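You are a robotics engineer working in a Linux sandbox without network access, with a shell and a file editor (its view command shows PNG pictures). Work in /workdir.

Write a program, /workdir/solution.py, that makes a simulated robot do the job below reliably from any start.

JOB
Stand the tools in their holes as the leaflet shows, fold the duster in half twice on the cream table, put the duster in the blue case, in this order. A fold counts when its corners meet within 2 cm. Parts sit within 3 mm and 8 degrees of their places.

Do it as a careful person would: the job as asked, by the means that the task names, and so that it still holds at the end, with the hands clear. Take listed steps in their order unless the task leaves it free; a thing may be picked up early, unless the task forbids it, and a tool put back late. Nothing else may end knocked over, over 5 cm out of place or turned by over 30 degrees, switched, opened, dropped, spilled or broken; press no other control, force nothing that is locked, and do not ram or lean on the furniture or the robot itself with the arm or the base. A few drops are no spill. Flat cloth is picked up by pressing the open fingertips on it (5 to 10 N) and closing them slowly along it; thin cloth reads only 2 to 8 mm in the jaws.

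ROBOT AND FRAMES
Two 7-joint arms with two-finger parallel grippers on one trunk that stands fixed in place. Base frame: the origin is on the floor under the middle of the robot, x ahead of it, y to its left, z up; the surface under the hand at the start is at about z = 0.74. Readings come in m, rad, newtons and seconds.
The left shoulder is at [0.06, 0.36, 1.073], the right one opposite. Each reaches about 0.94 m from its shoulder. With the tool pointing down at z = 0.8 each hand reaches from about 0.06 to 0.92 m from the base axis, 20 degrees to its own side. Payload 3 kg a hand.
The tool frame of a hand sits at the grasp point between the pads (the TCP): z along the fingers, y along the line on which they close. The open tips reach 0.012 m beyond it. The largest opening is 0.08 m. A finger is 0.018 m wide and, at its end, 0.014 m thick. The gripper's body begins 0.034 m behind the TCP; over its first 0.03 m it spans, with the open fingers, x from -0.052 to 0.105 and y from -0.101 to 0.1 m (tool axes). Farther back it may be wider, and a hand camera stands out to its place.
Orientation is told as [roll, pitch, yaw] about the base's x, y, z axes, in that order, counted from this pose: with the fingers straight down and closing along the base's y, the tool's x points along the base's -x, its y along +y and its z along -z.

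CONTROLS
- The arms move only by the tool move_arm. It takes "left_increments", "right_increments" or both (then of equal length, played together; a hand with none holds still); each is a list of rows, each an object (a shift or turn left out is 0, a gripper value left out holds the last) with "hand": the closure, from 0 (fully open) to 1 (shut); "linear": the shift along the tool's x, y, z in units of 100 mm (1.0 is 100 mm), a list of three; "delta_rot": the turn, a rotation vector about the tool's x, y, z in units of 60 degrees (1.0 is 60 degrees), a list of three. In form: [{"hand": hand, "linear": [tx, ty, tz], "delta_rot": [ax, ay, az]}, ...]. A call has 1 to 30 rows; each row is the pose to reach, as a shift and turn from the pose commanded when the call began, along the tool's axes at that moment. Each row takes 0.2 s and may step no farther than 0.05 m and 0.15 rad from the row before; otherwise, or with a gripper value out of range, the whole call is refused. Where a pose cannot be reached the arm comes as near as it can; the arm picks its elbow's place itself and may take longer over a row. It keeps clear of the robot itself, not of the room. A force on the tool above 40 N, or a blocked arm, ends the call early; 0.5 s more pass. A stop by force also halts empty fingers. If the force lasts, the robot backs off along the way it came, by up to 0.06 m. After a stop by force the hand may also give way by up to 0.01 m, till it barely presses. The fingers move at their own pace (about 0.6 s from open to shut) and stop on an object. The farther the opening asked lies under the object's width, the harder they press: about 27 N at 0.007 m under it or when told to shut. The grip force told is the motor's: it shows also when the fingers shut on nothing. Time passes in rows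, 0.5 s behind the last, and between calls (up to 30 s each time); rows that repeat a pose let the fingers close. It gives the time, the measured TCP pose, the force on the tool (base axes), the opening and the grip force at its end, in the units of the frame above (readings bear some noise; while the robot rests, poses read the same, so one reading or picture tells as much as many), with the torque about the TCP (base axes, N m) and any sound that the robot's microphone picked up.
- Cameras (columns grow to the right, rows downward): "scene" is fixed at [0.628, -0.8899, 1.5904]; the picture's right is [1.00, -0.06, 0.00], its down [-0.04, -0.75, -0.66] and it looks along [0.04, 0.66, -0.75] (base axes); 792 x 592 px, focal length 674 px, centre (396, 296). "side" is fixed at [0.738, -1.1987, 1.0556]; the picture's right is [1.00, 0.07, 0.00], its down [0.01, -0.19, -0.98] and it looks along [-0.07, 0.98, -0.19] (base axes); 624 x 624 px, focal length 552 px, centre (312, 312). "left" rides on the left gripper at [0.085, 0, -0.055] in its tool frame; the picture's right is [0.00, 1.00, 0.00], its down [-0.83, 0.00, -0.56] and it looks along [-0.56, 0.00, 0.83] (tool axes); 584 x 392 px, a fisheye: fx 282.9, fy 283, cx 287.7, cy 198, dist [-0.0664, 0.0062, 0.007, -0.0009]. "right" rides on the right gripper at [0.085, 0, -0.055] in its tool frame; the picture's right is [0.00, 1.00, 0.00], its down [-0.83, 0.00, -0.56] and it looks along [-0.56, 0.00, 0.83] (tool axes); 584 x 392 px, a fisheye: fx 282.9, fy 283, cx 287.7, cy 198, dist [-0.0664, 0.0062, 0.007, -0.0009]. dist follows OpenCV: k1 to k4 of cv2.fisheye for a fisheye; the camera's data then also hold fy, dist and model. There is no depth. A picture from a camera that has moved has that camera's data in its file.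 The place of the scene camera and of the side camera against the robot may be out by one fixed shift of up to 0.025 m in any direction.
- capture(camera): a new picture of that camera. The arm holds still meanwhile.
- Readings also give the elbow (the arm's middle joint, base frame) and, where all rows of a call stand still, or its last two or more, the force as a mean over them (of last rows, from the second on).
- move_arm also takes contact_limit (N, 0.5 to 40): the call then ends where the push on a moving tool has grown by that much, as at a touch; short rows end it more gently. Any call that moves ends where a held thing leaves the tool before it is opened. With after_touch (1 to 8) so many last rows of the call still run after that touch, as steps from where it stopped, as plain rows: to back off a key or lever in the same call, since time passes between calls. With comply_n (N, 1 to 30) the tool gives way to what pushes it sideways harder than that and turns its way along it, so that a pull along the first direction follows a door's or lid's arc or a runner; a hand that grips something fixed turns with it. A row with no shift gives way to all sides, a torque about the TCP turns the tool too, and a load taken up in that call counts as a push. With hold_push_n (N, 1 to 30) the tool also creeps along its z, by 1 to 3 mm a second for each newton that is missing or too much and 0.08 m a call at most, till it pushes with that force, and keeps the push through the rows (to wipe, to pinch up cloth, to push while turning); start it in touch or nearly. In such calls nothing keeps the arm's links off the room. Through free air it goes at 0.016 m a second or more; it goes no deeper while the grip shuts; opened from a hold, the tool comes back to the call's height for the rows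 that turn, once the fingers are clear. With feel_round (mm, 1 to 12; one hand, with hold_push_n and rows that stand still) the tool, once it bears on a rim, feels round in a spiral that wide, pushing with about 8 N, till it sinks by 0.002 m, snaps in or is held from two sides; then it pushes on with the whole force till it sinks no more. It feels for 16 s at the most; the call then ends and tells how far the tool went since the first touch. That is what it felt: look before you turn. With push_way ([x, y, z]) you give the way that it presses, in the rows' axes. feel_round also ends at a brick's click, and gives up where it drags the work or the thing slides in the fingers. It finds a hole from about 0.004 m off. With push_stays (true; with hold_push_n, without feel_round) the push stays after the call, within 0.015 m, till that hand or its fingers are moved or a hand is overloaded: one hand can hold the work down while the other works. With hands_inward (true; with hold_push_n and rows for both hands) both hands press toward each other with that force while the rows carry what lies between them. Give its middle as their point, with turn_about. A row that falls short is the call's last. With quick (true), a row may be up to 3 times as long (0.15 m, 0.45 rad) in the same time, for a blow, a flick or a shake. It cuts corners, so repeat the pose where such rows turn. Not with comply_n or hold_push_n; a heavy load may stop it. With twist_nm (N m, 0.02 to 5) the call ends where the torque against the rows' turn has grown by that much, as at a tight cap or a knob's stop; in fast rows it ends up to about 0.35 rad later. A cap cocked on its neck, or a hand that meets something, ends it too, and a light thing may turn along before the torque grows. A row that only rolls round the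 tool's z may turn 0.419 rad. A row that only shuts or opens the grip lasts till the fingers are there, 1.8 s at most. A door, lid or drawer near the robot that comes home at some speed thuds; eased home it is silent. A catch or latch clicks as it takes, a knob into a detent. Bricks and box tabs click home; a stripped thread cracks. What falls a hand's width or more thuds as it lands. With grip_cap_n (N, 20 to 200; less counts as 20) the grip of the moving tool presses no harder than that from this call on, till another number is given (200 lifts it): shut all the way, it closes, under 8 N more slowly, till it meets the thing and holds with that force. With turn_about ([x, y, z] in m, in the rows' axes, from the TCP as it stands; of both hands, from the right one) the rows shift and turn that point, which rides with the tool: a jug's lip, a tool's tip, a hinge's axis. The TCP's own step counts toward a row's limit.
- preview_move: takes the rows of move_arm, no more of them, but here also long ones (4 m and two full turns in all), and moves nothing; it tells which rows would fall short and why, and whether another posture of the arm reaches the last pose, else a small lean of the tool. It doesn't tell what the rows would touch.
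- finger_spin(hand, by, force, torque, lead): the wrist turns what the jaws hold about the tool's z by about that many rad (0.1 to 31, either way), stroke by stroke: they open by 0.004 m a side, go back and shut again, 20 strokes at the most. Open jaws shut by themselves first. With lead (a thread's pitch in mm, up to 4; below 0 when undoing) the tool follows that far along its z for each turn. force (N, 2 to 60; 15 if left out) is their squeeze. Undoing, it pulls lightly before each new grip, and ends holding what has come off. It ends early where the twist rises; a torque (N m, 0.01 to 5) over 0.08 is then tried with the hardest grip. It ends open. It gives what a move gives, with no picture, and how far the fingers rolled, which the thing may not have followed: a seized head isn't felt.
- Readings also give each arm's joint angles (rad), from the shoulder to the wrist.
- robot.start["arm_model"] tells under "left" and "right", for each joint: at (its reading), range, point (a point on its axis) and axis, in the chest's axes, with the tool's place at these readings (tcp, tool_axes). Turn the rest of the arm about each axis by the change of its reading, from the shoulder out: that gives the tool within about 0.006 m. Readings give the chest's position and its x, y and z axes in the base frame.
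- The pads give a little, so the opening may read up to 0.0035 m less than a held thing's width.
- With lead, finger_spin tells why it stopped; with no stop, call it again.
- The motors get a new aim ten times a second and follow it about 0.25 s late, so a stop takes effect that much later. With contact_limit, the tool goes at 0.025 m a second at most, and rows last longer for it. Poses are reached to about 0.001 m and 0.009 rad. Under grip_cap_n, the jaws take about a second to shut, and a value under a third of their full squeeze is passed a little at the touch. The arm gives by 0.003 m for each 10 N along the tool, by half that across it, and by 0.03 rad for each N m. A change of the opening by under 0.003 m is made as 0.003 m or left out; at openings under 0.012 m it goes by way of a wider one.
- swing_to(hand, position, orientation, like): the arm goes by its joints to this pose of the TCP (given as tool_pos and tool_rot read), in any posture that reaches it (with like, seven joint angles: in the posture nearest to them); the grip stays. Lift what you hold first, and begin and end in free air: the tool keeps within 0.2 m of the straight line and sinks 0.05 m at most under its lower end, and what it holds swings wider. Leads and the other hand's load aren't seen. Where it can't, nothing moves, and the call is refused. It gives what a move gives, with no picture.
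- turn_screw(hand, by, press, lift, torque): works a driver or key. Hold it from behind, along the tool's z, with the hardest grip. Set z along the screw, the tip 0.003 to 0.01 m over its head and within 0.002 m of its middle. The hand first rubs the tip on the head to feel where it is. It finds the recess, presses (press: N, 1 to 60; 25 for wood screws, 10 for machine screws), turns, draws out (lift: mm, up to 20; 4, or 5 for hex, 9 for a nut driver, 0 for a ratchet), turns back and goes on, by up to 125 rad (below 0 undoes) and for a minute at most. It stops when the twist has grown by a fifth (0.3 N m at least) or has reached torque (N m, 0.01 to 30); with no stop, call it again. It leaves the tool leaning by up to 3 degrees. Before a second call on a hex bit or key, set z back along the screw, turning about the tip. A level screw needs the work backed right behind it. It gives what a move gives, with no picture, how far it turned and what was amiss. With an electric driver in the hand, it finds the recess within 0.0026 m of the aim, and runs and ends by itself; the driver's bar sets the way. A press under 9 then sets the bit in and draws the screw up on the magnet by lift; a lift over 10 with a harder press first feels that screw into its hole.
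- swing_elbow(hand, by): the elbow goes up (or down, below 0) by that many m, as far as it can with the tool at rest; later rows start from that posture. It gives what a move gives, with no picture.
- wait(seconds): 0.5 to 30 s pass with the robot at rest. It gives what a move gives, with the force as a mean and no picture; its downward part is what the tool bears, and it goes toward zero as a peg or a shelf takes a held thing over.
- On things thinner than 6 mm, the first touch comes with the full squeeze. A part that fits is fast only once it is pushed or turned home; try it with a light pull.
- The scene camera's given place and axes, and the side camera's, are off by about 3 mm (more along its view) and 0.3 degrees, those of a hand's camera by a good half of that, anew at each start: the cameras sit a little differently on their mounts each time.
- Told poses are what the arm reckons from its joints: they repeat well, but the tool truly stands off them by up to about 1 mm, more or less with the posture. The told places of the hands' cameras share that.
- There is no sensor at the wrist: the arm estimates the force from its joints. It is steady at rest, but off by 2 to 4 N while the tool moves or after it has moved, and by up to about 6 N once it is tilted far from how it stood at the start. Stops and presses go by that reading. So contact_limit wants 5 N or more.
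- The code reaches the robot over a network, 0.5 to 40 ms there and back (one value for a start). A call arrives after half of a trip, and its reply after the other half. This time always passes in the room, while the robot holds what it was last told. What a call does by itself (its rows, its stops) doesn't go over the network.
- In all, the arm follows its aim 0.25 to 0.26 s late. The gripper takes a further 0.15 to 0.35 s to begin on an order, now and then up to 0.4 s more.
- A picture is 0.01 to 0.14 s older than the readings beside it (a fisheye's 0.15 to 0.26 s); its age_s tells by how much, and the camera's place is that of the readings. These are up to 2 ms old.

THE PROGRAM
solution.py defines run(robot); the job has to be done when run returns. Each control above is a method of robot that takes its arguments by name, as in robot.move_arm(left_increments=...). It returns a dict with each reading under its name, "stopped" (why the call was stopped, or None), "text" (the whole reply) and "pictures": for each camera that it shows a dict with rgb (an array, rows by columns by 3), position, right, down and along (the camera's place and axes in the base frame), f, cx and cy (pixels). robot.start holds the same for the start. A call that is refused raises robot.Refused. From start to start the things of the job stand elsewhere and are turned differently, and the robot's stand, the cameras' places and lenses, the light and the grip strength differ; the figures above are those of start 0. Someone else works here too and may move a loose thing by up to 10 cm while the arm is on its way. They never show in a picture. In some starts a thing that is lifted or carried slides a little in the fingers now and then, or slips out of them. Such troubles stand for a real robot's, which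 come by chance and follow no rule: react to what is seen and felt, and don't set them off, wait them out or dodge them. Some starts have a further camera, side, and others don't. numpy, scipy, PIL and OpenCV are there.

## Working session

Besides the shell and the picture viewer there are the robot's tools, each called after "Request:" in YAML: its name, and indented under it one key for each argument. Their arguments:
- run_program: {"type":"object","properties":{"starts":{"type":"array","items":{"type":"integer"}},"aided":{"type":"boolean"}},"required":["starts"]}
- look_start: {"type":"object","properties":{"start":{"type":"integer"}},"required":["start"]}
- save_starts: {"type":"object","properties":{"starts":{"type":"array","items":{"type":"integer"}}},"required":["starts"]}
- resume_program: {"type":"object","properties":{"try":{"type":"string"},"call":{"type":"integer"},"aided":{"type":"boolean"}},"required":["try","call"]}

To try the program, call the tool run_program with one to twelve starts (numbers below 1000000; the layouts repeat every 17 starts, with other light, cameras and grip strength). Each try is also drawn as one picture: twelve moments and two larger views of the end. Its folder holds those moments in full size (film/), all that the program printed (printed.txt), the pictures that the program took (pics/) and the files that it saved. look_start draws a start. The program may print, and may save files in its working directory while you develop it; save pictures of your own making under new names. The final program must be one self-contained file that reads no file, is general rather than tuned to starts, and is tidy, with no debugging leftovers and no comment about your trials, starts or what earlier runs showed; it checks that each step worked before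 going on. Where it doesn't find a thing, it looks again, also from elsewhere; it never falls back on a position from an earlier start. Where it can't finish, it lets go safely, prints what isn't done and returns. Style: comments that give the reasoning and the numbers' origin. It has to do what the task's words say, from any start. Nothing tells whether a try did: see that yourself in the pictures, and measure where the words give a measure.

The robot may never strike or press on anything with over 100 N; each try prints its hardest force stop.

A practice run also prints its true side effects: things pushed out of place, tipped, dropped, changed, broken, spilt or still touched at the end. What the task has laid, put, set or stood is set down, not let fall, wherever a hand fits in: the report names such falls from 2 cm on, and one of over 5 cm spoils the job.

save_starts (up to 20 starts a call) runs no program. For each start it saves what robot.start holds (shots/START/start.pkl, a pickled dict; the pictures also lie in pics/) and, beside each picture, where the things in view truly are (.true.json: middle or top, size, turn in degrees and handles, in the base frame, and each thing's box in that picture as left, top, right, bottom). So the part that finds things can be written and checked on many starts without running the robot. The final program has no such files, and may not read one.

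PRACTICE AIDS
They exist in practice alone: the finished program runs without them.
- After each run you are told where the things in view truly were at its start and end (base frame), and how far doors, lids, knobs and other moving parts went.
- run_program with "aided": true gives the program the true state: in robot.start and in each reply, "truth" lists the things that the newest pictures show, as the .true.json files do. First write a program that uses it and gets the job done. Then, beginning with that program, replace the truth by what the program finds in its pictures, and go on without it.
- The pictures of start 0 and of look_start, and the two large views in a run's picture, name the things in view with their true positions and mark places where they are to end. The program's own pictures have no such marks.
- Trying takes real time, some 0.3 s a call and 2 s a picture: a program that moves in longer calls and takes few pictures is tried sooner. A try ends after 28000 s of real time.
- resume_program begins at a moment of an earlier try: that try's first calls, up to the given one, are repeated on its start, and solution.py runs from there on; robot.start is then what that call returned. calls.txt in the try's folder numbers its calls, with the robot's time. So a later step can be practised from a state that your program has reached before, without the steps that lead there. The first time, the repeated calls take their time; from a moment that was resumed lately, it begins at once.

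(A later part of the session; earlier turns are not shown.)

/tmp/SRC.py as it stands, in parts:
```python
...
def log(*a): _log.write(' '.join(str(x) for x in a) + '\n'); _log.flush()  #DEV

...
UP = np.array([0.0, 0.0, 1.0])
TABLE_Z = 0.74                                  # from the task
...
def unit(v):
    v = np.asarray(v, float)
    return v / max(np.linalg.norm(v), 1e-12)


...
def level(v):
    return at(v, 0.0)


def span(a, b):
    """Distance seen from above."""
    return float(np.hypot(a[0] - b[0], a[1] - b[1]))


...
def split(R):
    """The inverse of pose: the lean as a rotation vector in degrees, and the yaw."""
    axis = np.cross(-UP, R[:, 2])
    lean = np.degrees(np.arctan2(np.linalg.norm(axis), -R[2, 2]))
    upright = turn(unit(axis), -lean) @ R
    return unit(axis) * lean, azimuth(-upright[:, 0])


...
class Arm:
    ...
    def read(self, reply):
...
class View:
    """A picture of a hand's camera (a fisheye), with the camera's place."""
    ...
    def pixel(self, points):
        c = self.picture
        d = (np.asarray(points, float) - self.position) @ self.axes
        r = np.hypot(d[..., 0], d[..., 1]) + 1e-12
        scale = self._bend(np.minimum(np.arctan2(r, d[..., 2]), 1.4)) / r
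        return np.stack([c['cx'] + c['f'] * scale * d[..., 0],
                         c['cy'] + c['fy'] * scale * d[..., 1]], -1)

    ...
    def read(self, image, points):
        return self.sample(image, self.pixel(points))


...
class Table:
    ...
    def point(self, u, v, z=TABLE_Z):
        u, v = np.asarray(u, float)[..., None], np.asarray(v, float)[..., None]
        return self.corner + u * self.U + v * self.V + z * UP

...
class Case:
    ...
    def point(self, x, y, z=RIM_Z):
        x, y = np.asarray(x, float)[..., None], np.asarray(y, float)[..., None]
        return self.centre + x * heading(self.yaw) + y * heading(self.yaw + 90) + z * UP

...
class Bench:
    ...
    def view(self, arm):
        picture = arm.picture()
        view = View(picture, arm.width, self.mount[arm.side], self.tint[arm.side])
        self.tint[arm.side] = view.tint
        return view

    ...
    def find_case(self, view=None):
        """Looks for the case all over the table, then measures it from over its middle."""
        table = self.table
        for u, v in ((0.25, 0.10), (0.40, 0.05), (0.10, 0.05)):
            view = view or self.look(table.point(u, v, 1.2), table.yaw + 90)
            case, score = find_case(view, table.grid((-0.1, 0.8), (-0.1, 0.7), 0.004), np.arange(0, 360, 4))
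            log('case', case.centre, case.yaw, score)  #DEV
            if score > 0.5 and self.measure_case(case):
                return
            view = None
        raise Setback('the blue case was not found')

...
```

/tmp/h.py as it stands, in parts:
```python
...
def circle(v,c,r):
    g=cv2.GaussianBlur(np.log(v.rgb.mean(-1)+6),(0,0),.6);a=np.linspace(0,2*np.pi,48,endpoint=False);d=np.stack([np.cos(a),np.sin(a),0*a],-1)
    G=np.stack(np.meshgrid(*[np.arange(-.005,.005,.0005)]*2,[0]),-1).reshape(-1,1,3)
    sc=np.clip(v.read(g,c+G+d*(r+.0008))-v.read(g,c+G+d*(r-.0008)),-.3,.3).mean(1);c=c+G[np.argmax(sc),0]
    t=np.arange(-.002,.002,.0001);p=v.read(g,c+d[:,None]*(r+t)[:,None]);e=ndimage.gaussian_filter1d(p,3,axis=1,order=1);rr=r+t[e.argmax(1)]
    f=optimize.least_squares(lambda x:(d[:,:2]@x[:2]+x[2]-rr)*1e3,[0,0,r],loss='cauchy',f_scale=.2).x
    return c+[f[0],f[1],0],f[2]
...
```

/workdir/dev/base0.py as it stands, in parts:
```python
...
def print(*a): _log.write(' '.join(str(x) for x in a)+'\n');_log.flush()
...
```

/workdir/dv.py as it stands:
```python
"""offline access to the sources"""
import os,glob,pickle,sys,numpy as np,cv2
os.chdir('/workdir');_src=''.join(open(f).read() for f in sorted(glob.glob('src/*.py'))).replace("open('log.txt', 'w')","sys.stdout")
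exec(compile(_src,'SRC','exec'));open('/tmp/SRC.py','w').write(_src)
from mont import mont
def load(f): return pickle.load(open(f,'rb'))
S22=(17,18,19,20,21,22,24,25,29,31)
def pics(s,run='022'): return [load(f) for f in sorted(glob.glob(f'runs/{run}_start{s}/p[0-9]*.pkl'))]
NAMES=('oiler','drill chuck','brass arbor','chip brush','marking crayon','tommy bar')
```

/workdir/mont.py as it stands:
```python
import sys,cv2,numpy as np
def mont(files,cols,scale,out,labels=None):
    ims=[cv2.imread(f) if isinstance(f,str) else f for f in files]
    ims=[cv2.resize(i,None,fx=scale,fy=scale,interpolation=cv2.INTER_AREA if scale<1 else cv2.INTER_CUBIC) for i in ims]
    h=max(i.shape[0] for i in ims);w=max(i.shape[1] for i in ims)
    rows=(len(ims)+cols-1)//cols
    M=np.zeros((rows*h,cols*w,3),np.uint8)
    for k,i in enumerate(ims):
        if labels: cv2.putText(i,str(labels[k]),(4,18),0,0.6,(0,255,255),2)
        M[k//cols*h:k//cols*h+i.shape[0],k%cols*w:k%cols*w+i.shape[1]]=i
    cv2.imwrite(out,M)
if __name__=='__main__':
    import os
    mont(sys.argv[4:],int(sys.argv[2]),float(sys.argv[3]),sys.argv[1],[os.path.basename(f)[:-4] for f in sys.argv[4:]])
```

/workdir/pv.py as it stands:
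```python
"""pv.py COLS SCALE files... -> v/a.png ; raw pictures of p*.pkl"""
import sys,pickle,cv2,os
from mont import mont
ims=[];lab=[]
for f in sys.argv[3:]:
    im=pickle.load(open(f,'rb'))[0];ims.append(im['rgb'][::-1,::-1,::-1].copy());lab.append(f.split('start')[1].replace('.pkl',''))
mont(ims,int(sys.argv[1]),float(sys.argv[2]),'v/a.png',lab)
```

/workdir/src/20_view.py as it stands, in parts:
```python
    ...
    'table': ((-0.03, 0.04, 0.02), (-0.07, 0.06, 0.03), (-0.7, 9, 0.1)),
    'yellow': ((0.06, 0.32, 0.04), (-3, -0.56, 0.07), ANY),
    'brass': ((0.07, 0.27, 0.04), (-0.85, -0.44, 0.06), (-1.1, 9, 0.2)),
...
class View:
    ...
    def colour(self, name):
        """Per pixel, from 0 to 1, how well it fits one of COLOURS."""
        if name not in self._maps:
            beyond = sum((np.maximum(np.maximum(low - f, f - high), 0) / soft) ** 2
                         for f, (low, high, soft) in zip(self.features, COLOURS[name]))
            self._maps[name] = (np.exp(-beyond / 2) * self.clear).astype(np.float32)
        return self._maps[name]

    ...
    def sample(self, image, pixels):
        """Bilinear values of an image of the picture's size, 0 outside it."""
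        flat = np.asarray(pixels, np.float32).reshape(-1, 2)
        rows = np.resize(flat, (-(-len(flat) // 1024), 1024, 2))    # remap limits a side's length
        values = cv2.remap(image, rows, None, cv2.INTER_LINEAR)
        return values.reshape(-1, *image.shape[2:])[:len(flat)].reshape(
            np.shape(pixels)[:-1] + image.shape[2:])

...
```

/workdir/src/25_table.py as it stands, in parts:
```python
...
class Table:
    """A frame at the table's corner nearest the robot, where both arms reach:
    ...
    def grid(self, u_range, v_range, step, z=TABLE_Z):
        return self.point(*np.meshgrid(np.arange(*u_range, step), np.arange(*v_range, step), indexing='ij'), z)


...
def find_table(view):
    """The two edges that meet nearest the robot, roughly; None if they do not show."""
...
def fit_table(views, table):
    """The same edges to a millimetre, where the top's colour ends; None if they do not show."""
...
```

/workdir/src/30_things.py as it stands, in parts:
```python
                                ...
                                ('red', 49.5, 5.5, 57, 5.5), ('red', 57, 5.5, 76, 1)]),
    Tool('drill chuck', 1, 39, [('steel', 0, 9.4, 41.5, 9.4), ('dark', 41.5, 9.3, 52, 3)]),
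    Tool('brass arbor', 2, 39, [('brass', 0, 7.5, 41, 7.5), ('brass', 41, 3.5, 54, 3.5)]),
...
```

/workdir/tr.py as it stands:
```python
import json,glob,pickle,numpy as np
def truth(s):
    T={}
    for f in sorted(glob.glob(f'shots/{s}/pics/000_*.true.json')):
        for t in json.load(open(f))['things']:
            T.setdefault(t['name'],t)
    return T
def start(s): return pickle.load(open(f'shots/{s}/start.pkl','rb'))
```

View /workdir/runs/023_start5/film.png

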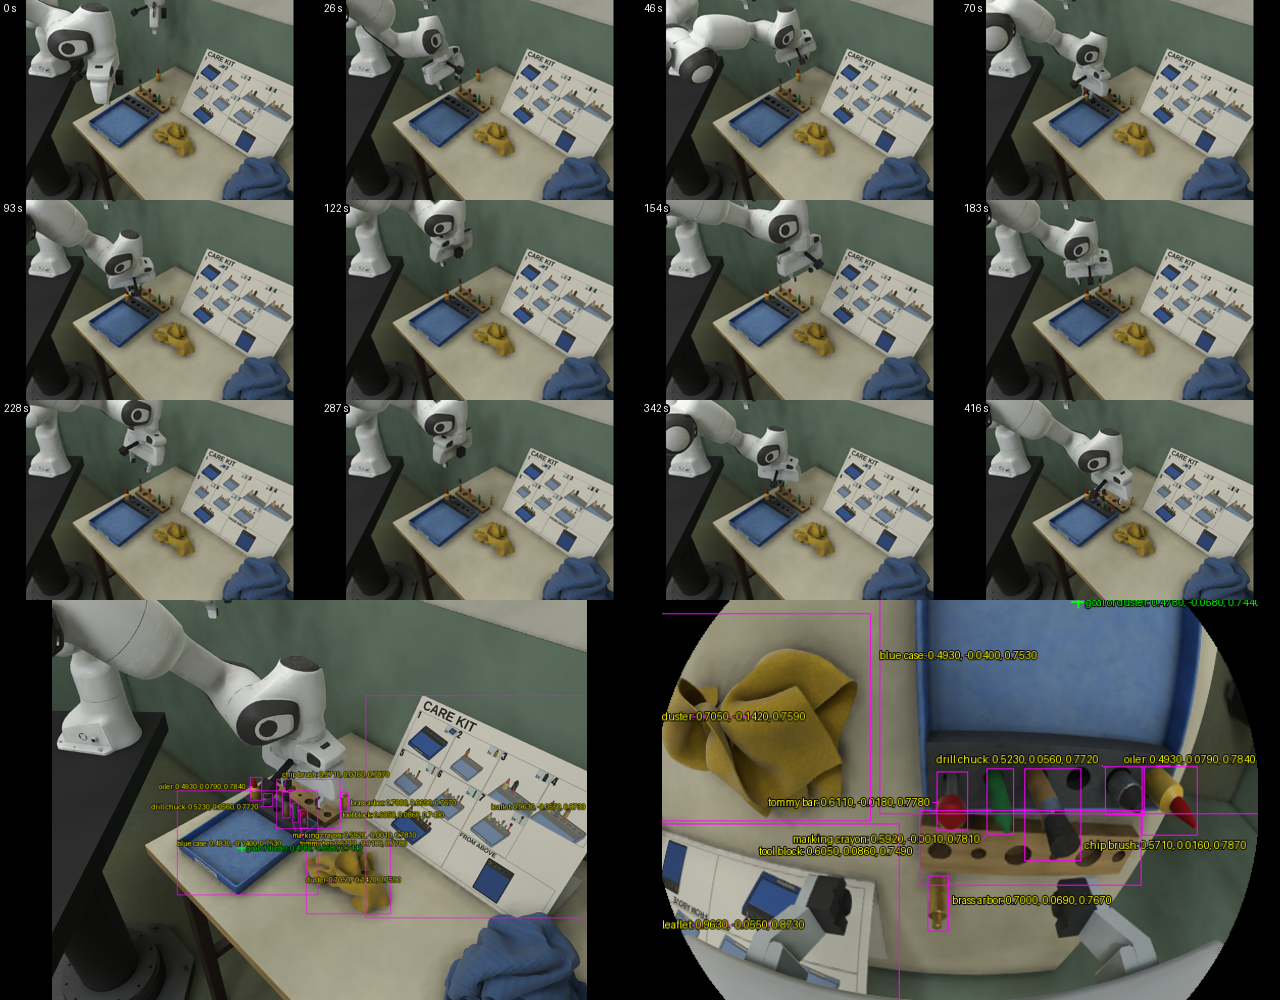

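```bash
cd /workdir; cat > /tmp/a.py <<'E'
from dv import *
from tr import truth
U=np.array([1,-1,0])/2**.5;V=np.array([1,1,0])/2**.5
L={}
for f in glob.glob('runs/02[23]_start*/p00[1-9].pkl')+glob.glob('runs/0[01]*_start*/p00[1-9].pkl'):
    s=int(f.split('start')[1].split('/')[0])%17
    T=load(f)[1]
    if 'leaflet' in T:L[s]=T['leaflet']
for s in range(17):
    T=truth(s)
    if 'leaflet' in T:L[s]=T['leaflet']
    O=np.array(T['cream table']['top'])-.645*U-.314*V-.011*U-.012*V
    uv=lambda p:np.round([(np.array(p)-O)@U,(np.array(p)-O)@V],3)
    if s in L: l=L[s];print(s,uv(l['centre']),l['centre'][2],l['size'],l['yaw'],l['tilt'],l['foot_top_z'],end=' ')
    else: print(s,'-',end=' ')
    print(' '.join('%.2f,%.2f'%tuple(uv(T[n]['centre'])) for n in NAMES[:3] if n in T))
E
PYTHONPATH=. python /tmp/a.py; python pv.py 2 1.1 runs/023_start5/p001.pkl runs/023_start5/p006.pkl runs/023_start5/p007.pkl runs/023_start5/p008.pkl
```

```text
Traceback (most recent call last):
  File "/tmp/a.py", line 1, in <module>
    from dv import *
  File "/workdir/dv.py", line 2, in <module>
    import os,glob,pickle,sys,numpy as np,cv2
ModuleNotFoundError: No module named 'cv2'
```

View /workdir/v/a.png

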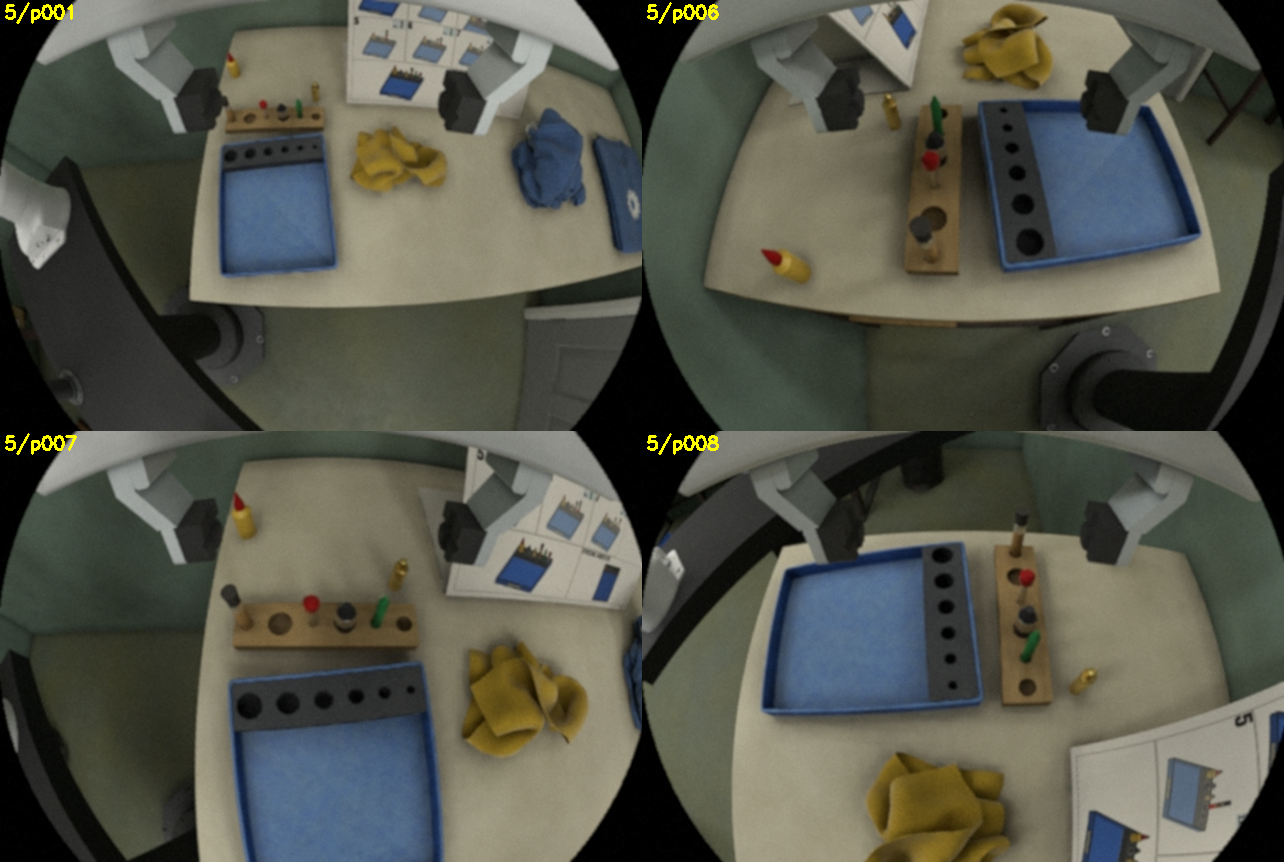

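```bash
cd /workdir; python - < /tmp/a.py
```

```text
0 [0.524 0.507] 0.873 [0.42, 0.193, 0.265] -53.0 0 [0.74, 1.005] 0.05,0.43 0.18,0.40 0.24,0.42
1 [0.468 0.523] 0.873 [0.42, 0.193, 0.265] -44.0 0 [0.74, 1.005] 0.12,0.40 0.20,0.41 0.07,0.44
2 [0.54  0.538] 0.873 [0.42, 0.193, 0.265] -47.0 0 [0.74, 1.005] 0.04,0.40 0.23,0.42 0.04,0.52
3 [0.528 0.52 ] 0.873 [0.42, 0.193, 0.265] -51.0 0 [0.74, 1.005] 0.15,0.39 0.04,0.34 0.04,0.52
4 [0.491 0.517] 0.873 [0.42, 0.193, 0.265] -50.0 0 [0.74, 1.005] 0.08,0.34 0.18,0.39 0.20,0.34
5 [0.488 0.487] 0.873 [0.42, 0.193, 0.265] -44.0 0 [0.74, 1.005] 0.04,0.48 0.16,0.34 0.22,0.40
6 - 0.07,0.30 0.22,0.40 0.19,0.29
7 [0.515 0.485] 0.873 [0.42, 0.193, 0.265] -48.0 0 [0.74, 1.005] 0.20,0.27 0.06,0.32 0.04,0.36
8 [0.483 0.538] 0.873 [0.42, 0.193, 0.265] -44.0 0 [0.74, 1.005] 0.04,0.29 0.12,0.32 0.22,0.36
9 - 0.07,0.39 0.22,0.40 0.13,0.41
10 [0.468 0.521] 0.873 [0.42, 0.193, 0.265] -46.0 0 [0.74, 1.005] 0.09,0.34 0.21,0.41 0.12,0.39
11 [0.475 0.503] 0.873 [0.42, 0.193, 0.265] -50.0 0 [0.74, 1.005] 0.04,0.43 0.16,0.35 0.20,0.40
12 [0.478 0.504] 0.873 [0.42, 0.193, 0.265] -43.0 0 [0.74, 1.005] 0.10,0.40 0.02,0.53 0.08,0.30
13 - 0.02,0.35 0.13,0.30 0.09,0.29
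14 [0.495 0.499] 0.873 [0.42, 0.193, 0.265] -42.0 0 [0.74, 1.005] 0.05,0.41 0.11,0.40 0.06,0.17
15 - 0.13,0.28 0.07,0.29 0.20,0.28
16 - 0.20,0.40 0.12,0.40 0.02,0.49
```

```bash
cd /workdir; cat > /tmp/a.py <<'E'
from dv import *
ims=[]
for s in (0,2,5):
    P=pics(s,'023')
    tint=View(P[0][0]).tint
    for k in (0,5,6,7):
        pic,T,p,R=P[k];v=View(pic,tint=tint)
        im=pic['rgb'][...,::-1].copy()
        L=[q[1]['leaflet'] for q in P[:9] if 'leaflet' in q[1]][0]
        c=Case(*L['centre'][:2],L['yaw'])
        s_=np.linspace(0,1,40)
        cor=[c.point(-.21,-.0965,.74),c.point(.21,-.0965,.74),c.point(.21,.04,1.005),c.point(-.21,.04,1.005)]
        for a,b in zip(cor,cor[1:]+cor[:1]):
            for q in v.pixel(a+(b-a)*s_[:,None]): cv2.circle(im,(int(q[0]),int(q[1])),1,(0,0,255),-1)
        x,t=np.meshgrid(np.linspace(-.2,.2,60),np.linspace(.03,.97,40))
        pts=c.point(x,-.0965+t*.1365,0)+(0.74+.265*t)[...,None]*UP
        ok=v.read(v.clear,pts)>.9
        f=np.array([v.read(g,pts)[ok] for g in v.features])
        if ok.sum()>50:print(s,k,np.round(np.percentile(f,[25,50,75],axis=1).T,3).tolist())
        ims.append(im[::-1,::-1].copy())
mont(ims,4,.65,'v/a.png')
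E
python - < /tmp/a.py
```

```text
0 0 [[-0.023, -0.016, -0.012], [0.079, 0.084, 0.095], [-0.164, 0.077, 0.116]]
0 5 [[-0.249, -0.017, -0.012], [0.077, 0.085, 0.497], [-0.52, 0.08, 0.172]]
0 6 [[-0.048, -0.015, -0.011], [0.078, 0.082, 0.138], [-0.267, 0.059, 0.156]]
0 7 [[-0.023, -0.014, -0.012], [0.077, 0.08, 0.086], [-0.171, 0.13, 0.157]]
2 0 [[-0.024, -0.017, -0.013], [0.083, 0.088, 0.098], [-0.091, 0.134, 0.173]]
2 5 [[-0.156, -0.018, -0.013], [0.085, 0.09, 0.362], [-0.437, 0.12, 0.189]]
2 6 [[-0.039, -0.016, -0.012], [0.081, 0.085, 0.131], [-0.169, 0.172, 0.24]]
2 7 [[-0.018, -0.015, -0.011], [0.079, 0.082, 0.086], [0.139, 0.195, 0.207]]
5 0 [[-0.035, -0.016, -0.012], [0.076, 0.082, 0.108], [-0.203, 0.076, 0.121]]
5 5 [[-0.048, -0.016, -0.012], [0.078, 0.083, 0.172], [-0.11, 0.187, 0.24]]
5 6 [[-0.054, -0.016, -0.012], [0.078, 0.083, 0.158], [-0.22, 0.062, 0.154]]
5 7 [[-0.025, -0.018, -0.015], [0.075, 0.079, 0.09], [-0.307, 0.01, 0.043]]
```

View /workdir/v/a.png

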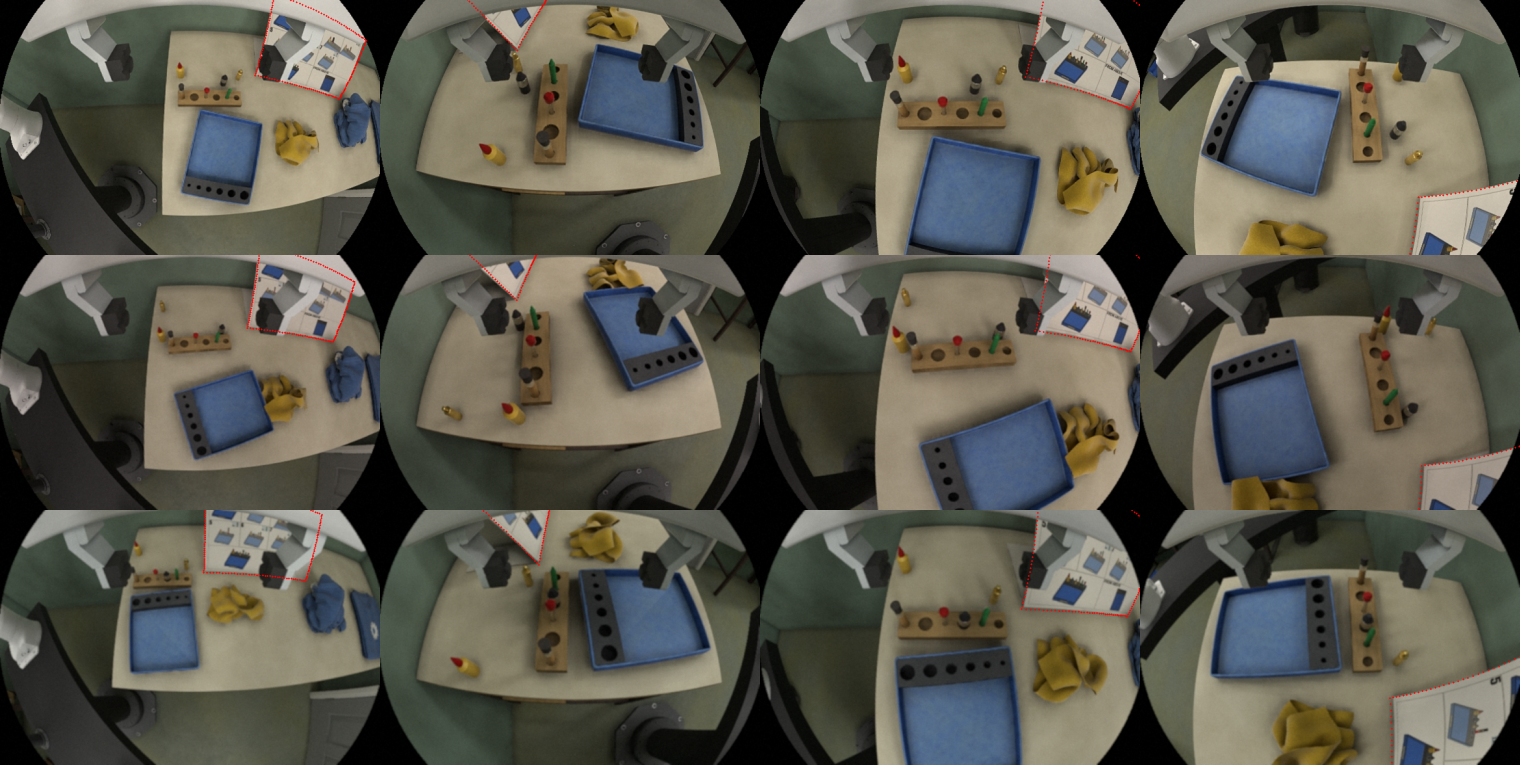

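```bash
cd /workdir; cat > /tmp/a.py <<'E'
from dv import *
ims=[];lab=[]
for s in range(6):
    P=pics(s,'023')
    done=set()
    for k,(pic,T,p,R) in enumerate(P):
        if abs(p[2]-.865)>.002: continue
        for n in NAMES[1:3]:
            if n in T and n not in done and span(T[n]['centre'],p)<.006 and span(T[n]['centre'],T['blue case']['centre'])<.13:
                done.add(n);v=View(pic);q=v.pixel(T[n]['centre']).astype(int)
                im=pic['rgb'][max(q[1]-60,0):q[1]+60,q[0]-90:q[0]+90,::-1][::-1,::-1]
                ims.append(cv2.resize(im,(360,240),interpolation=cv2.INTER_CUBIC));lab.append(f'{s} {k+1}')
mont(ims,4,1,'v/a.png',lab)
E
python - < /tmp/a.py
```

```text
(no output)
```

View /workdir/v/a.png

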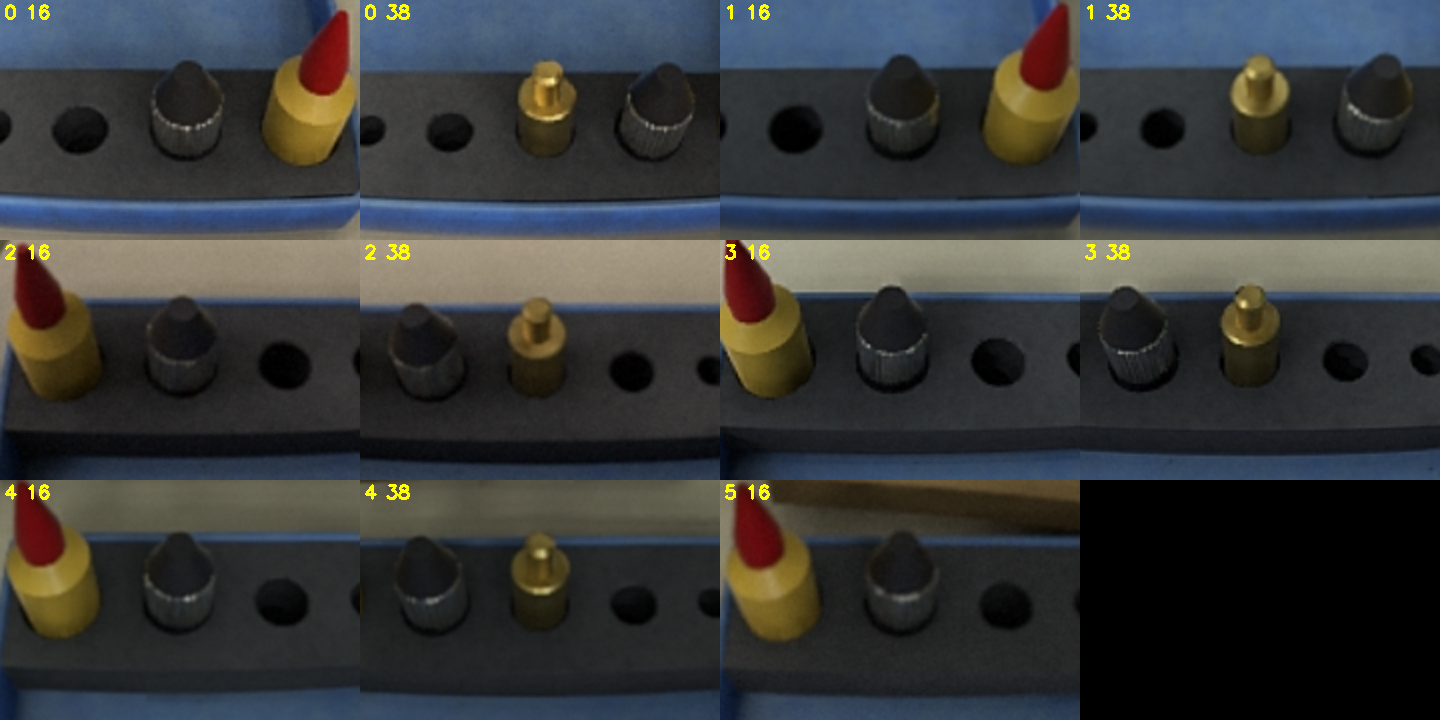

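```bash
cd /workdir; cat > /tmp/a.py <<'E'
from dv import *
ims=[];lab=[]
for s in (1,3):
    P=pics(s,'023')
    done=set()
    for k,(pic,T,p,R) in enumerate(P):
        for n in NAMES:
            if n in T and n not in done and T[n]['foot_top_z'][0]>.79:
                done.add(n)
                im=pic['rgb'][100:340,170:410,::-1][::-1,::-1]
                ims.append(cv2.resize(im,(400,400),interpolation=cv2.INTER_CUBIC));lab.append(f'{s} {k+1}')
mont(ims,4,.9,'v/a.png',lab)
E
python - < /tmp/a.py
```

```text
(no output)
```

View /workdir/v/a.png

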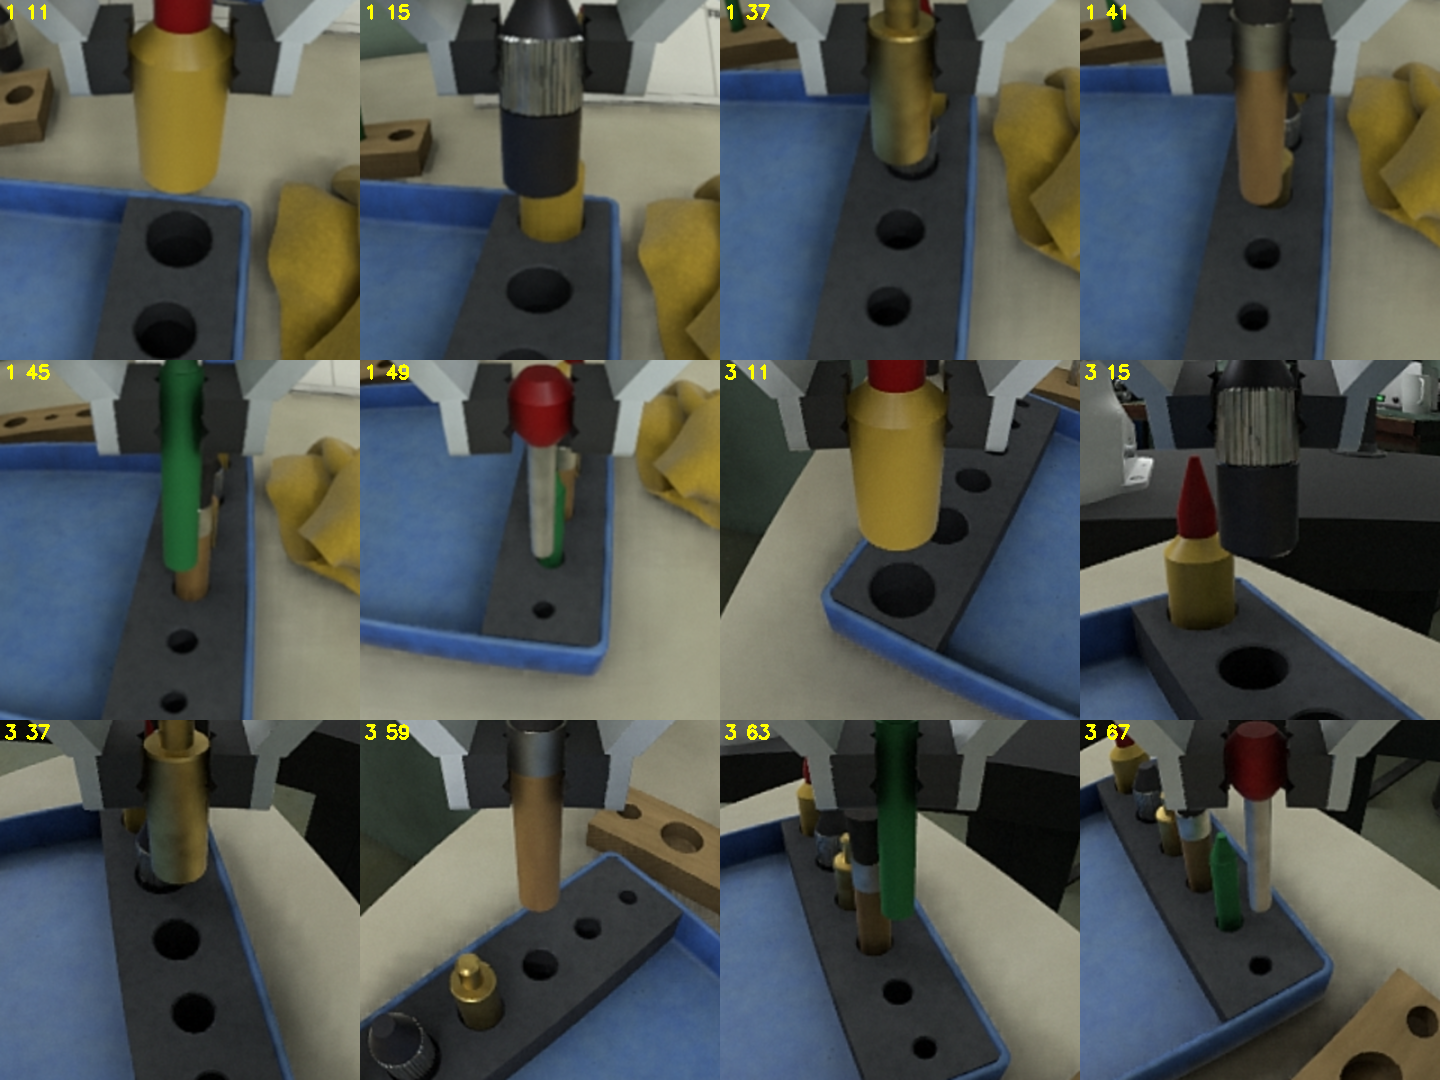

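```bash
cd /workdir; python - <<'E'
import re
def sub(f,a,b):
    s=open(f).read();assert s.count(a)==1,(f,a,s.count(a));open(f,'w').write(s.replace(a,b))
sub('src/20_view.py',"    'yellow':","    'paper': ((-0.03, 0.0, 0.015), (0.065, 0.11, 0.015), (-0.35, 9, 0.1)),\n    'yellow':")
open('src/25_table.py','a').write('''

class Leaflet:
    """A board 0.42 m wide that slants back by 27 degrees to a height of 0.265 m.
    x runs along its foot from the end near the robot, y back from that foot."""
    SLANT = np.radians(27)

    def __init__(self, corner, yaw):
        self.frame = Table(corner, yaw)

    def distance(self, points):
        x, y = np.moveaxis(self.frame.uv(points), -1, 0)
        z = points[..., 2] - TABLE_Z
        return np.max([-x, x - 0.42, z * np.sin(self.SLANT) - y * np.cos(self.SLANT), z - 0.265], axis=0)


def find_leaflet(views, table):
    """By its white margin along the foot and up the near end; None if it does not show."""
    along, up = np.arange(0.02, 0.3, 0.03), np.arange(0.02, 0.2, 0.02)
    corners = table.grid((0.1, 0.5), (0.25, 0.55), 0.004, 0.0).reshape(-1, 1, 3)
    best = (0.4, None)
    for yaw in table.yaw + np.arange(-16, 17, 2):
        frame, score = Table([0, 0], yaw), 0
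        for inward in (0.005, -0.005):
            x, height = np.r_[along, inward + 0 * up], np.r_[inward + 0 * along, up]
            points = corners + frame.point(x, height * np.tan(Leaflet.SLANT)) + height[:, None] * UP
            pixels = [view.pixel(points) for view in views]
            paper = sum(view.sample(view.colour('paper'), px) for view, px in zip(views, pixels))
            seen = sum(view.sample(view.clear, px) for view, px in zip(views, pixels))
            score = score + np.sign(inward) * (paper / np.maximum(seen, 1)).mean(1)
        if score.max() > best[0]:
            best = score.max(), Leaflet(corners[score.argmax(), 0], yaw)
    log('leaflet', best[0], best[1] and (table.uv(best[1].frame.corner), best[1].frame.yaw))  #DEV
    return best[1]
''')
sub('src/30_things.py',"[('steel', 0, 9.4, 41.5, 9.4), ('dark', 41.5, 9.3, 52, 3)]","[('dark', 0, 9.4, 23, 9.4), ('steel', 23, 9.6, 41.5, 9.6),\n                                ('dark', 41.5, 9.3, 52, 3)]")
E
cat > /tmp/a.py <<'E'
from dv import *
import time
for run,S,ks in (('023',range(6),(0,)),('023',range(6),(5,6,7)),('022',S22,(0,))):
  for s in S:
    P=pics(s,run)
    v0=View(P[0][0]);tb=fit_table([v0],find_table(v0))
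    L=[q[1]['leaflet'] for q in P if 'leaflet' in q[1]]
    t=time.time()
    l=find_leaflet([View(P[k][0],tint=v0.tint) for k in ks],tb)
    if L and l:
        c=Case(*L[0]['centre'][:2],L[0]['yaw']);print('   ',s,np.round((c.point(-.21,-.0965,0)-l.frame.corner)*1000)[:2],round(L[0]['yaw']-l.frame.yaw,1),round(time.time()-t,1))
# chuck bands
P=pics(1,'023');pic,T,p,R=P[14];v=View(pic,.0196);foot=p-.039*UP
tw=unit(level(v.position-foot));z=np.arange(-.004,.055,.001)
print(T['drill chuck'],p);print(np.c_[z*1000,v.read(v.rgb,foot+z[:,None]*UP+.0095*tw)].astype(int).T)
E
python - < /tmp/a.py
```

```text
leaflet 0.45892301086860243 (array([0.472, 0.414]), np.float64(-50.86740720393007))
    0 [-102.  140.] -2.1 0.3
leaflet 0.4272134006023407 (array([0.256, 0.426]), np.float64(-46.95396058041098))
    1 [ 2. -6.] 3.0 0.3
leaflet 0.4 None
leaflet 0.7781838029623032 (array([0.308, 0.446]), np.float64(-51.097251007874014))
    3 [ 1. -5.] 0.1 0.2
leaflet 0.7908679246902466 (array([0.272, 0.438]), np.float64(-49.00486697552525))
    4 [-1. -0.] -1.0 0.2
leaflet 0.6804357413202524 (array([0.28 , 0.394]), np.float64(-45.19185092031944))
    5 [-6. -5.] 1.2 0.2
leaflet 0.8947030321669445 (array([0.304, 0.442]), np.float64(-52.86740720393007))
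    0 [-3.  1.] -0.1 0.6
leaflet 0.9470221537339967 (array([0.26, 0.43]), np.float64(-44.95396058041098))
    1 [-4. -6.] 1.0 0.6
leaflet 0.8407084583013784 (array([0.324, 0.45 ]), np.float64(-47.05932219878924))
    2 [ 0. -2.] 0.1 0.6
leaflet 0.8324467160709901 (array([0.312, 0.446]), np.float64(-51.097251007874014))
    3 [-2. -2.] 0.1 0.6
leaflet 0.9178983890451491 (array([0.272, 0.438]), np.float64(-49.00486697552525))
    4 [-1. -0.] -1.0 0.6
leaflet 0.9308213237673044 (array([0.28 , 0.386]), np.float64(-43.19185092031944))
    5 [-1.  1.] -0.8 0.6
leaflet 0.4106035860895645 (array([0.42 , 0.426]), np.float64(-53.03654594659258))
    17 [-74.  97.] 0.0 0.2
leaflet 0.5155928581953049 (array([0.256, 0.426]), np.float64(-44.99692302450442))
    18 [-0. -4.] 1.0 0.2
leaflet 0.4727729260921478 (array([0.324, 0.458]), np.float64(-49.06882177122963))
    19 [-5. -6.] 2.1 0.2
leaflet 0.7295411638915539 (array([0.308, 0.45 ]), np.float64(-51.08577817502184))
    20 [-1. -3.] 0.1 0.3
leaflet 0.6658870875835419 (array([0.268, 0.442]), np.float64(-51.059037796407985))
    21 [ 1. -4.] 1.1 0.2
leaflet 0.7351533132532495 (array([0.28 , 0.386]), np.float64(-42.99293542040876))
    22 [4. 1.] -1.0 0.2
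leaflet 0.47727983444929123 (array([0.296, 0.394]), np.float64(-46.85311609521956))
    24 [2. 3.] -1.1 0.2
leaflet 0.6143313869833946 (array([0.272, 0.442]), np.float64(-45.261453671744334))
    25 [-4. -4.] 1.3 0.2
leaflet 0.5996694937348366 (array([0.272, 0.402]), np.float64(-42.912990174994135))
    29 [-5. -5.] -0.1 0.2
leaflet 0.4 None
{'name': 'drill chuck', 'centre': [0.651, -0.233, 0.832], 'size': [0.019, 0.019, 0.052], 'yaw': 30.0, 'tilt': 0, 'foot_top_z': [0.806, 0.858]} [ 0.651  -0.2316  0.8443]
[[ -4  -3  -2  -1   0   1   2   3   4   5   6   6   8   9  10  11  12  13  14  15  16  17  18  19  20  21  22  23  24  25  26  27  28  29  30  31  32  33  34  35  36  37  38  39  39  40  41  43  44
   45  46  47  48  49  50  51  52  53  54]
 [106 108 109 110 111 112 104  53  28  28  27  28  30  30  30  30  30  31  30  29  28  28  28  28  28  28  29  29  30  30  77  77  75  74  78  83  77  62  61  55  54  59  76  80  81  83  85  78  57
   61  60  60  58  57  52  47  44  39  31]
 [ 90  91  93  95  94  95  90  48  29  30  29  30  31  31  30  30  30  32  30  29  29  29  29  29  29  29  31  30  31  30  77  78  77  76  79  84  80  63  62  58  58  62  80  84  86  87  87  80  60
   63  63  62  60  58  53  49  44  39  32]
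 [ 29  30  31  31  32  32  38  29  29  32  31  32  32  32  31  31  29  32  31  30  30  31  31  31  31  31  32  31  32  26  65  65  65  64  67  72  69  54  54  51  52  55  70  73  74  75  76  79  64
   67  67  65  63  60  56  50  45  39  31]]
```

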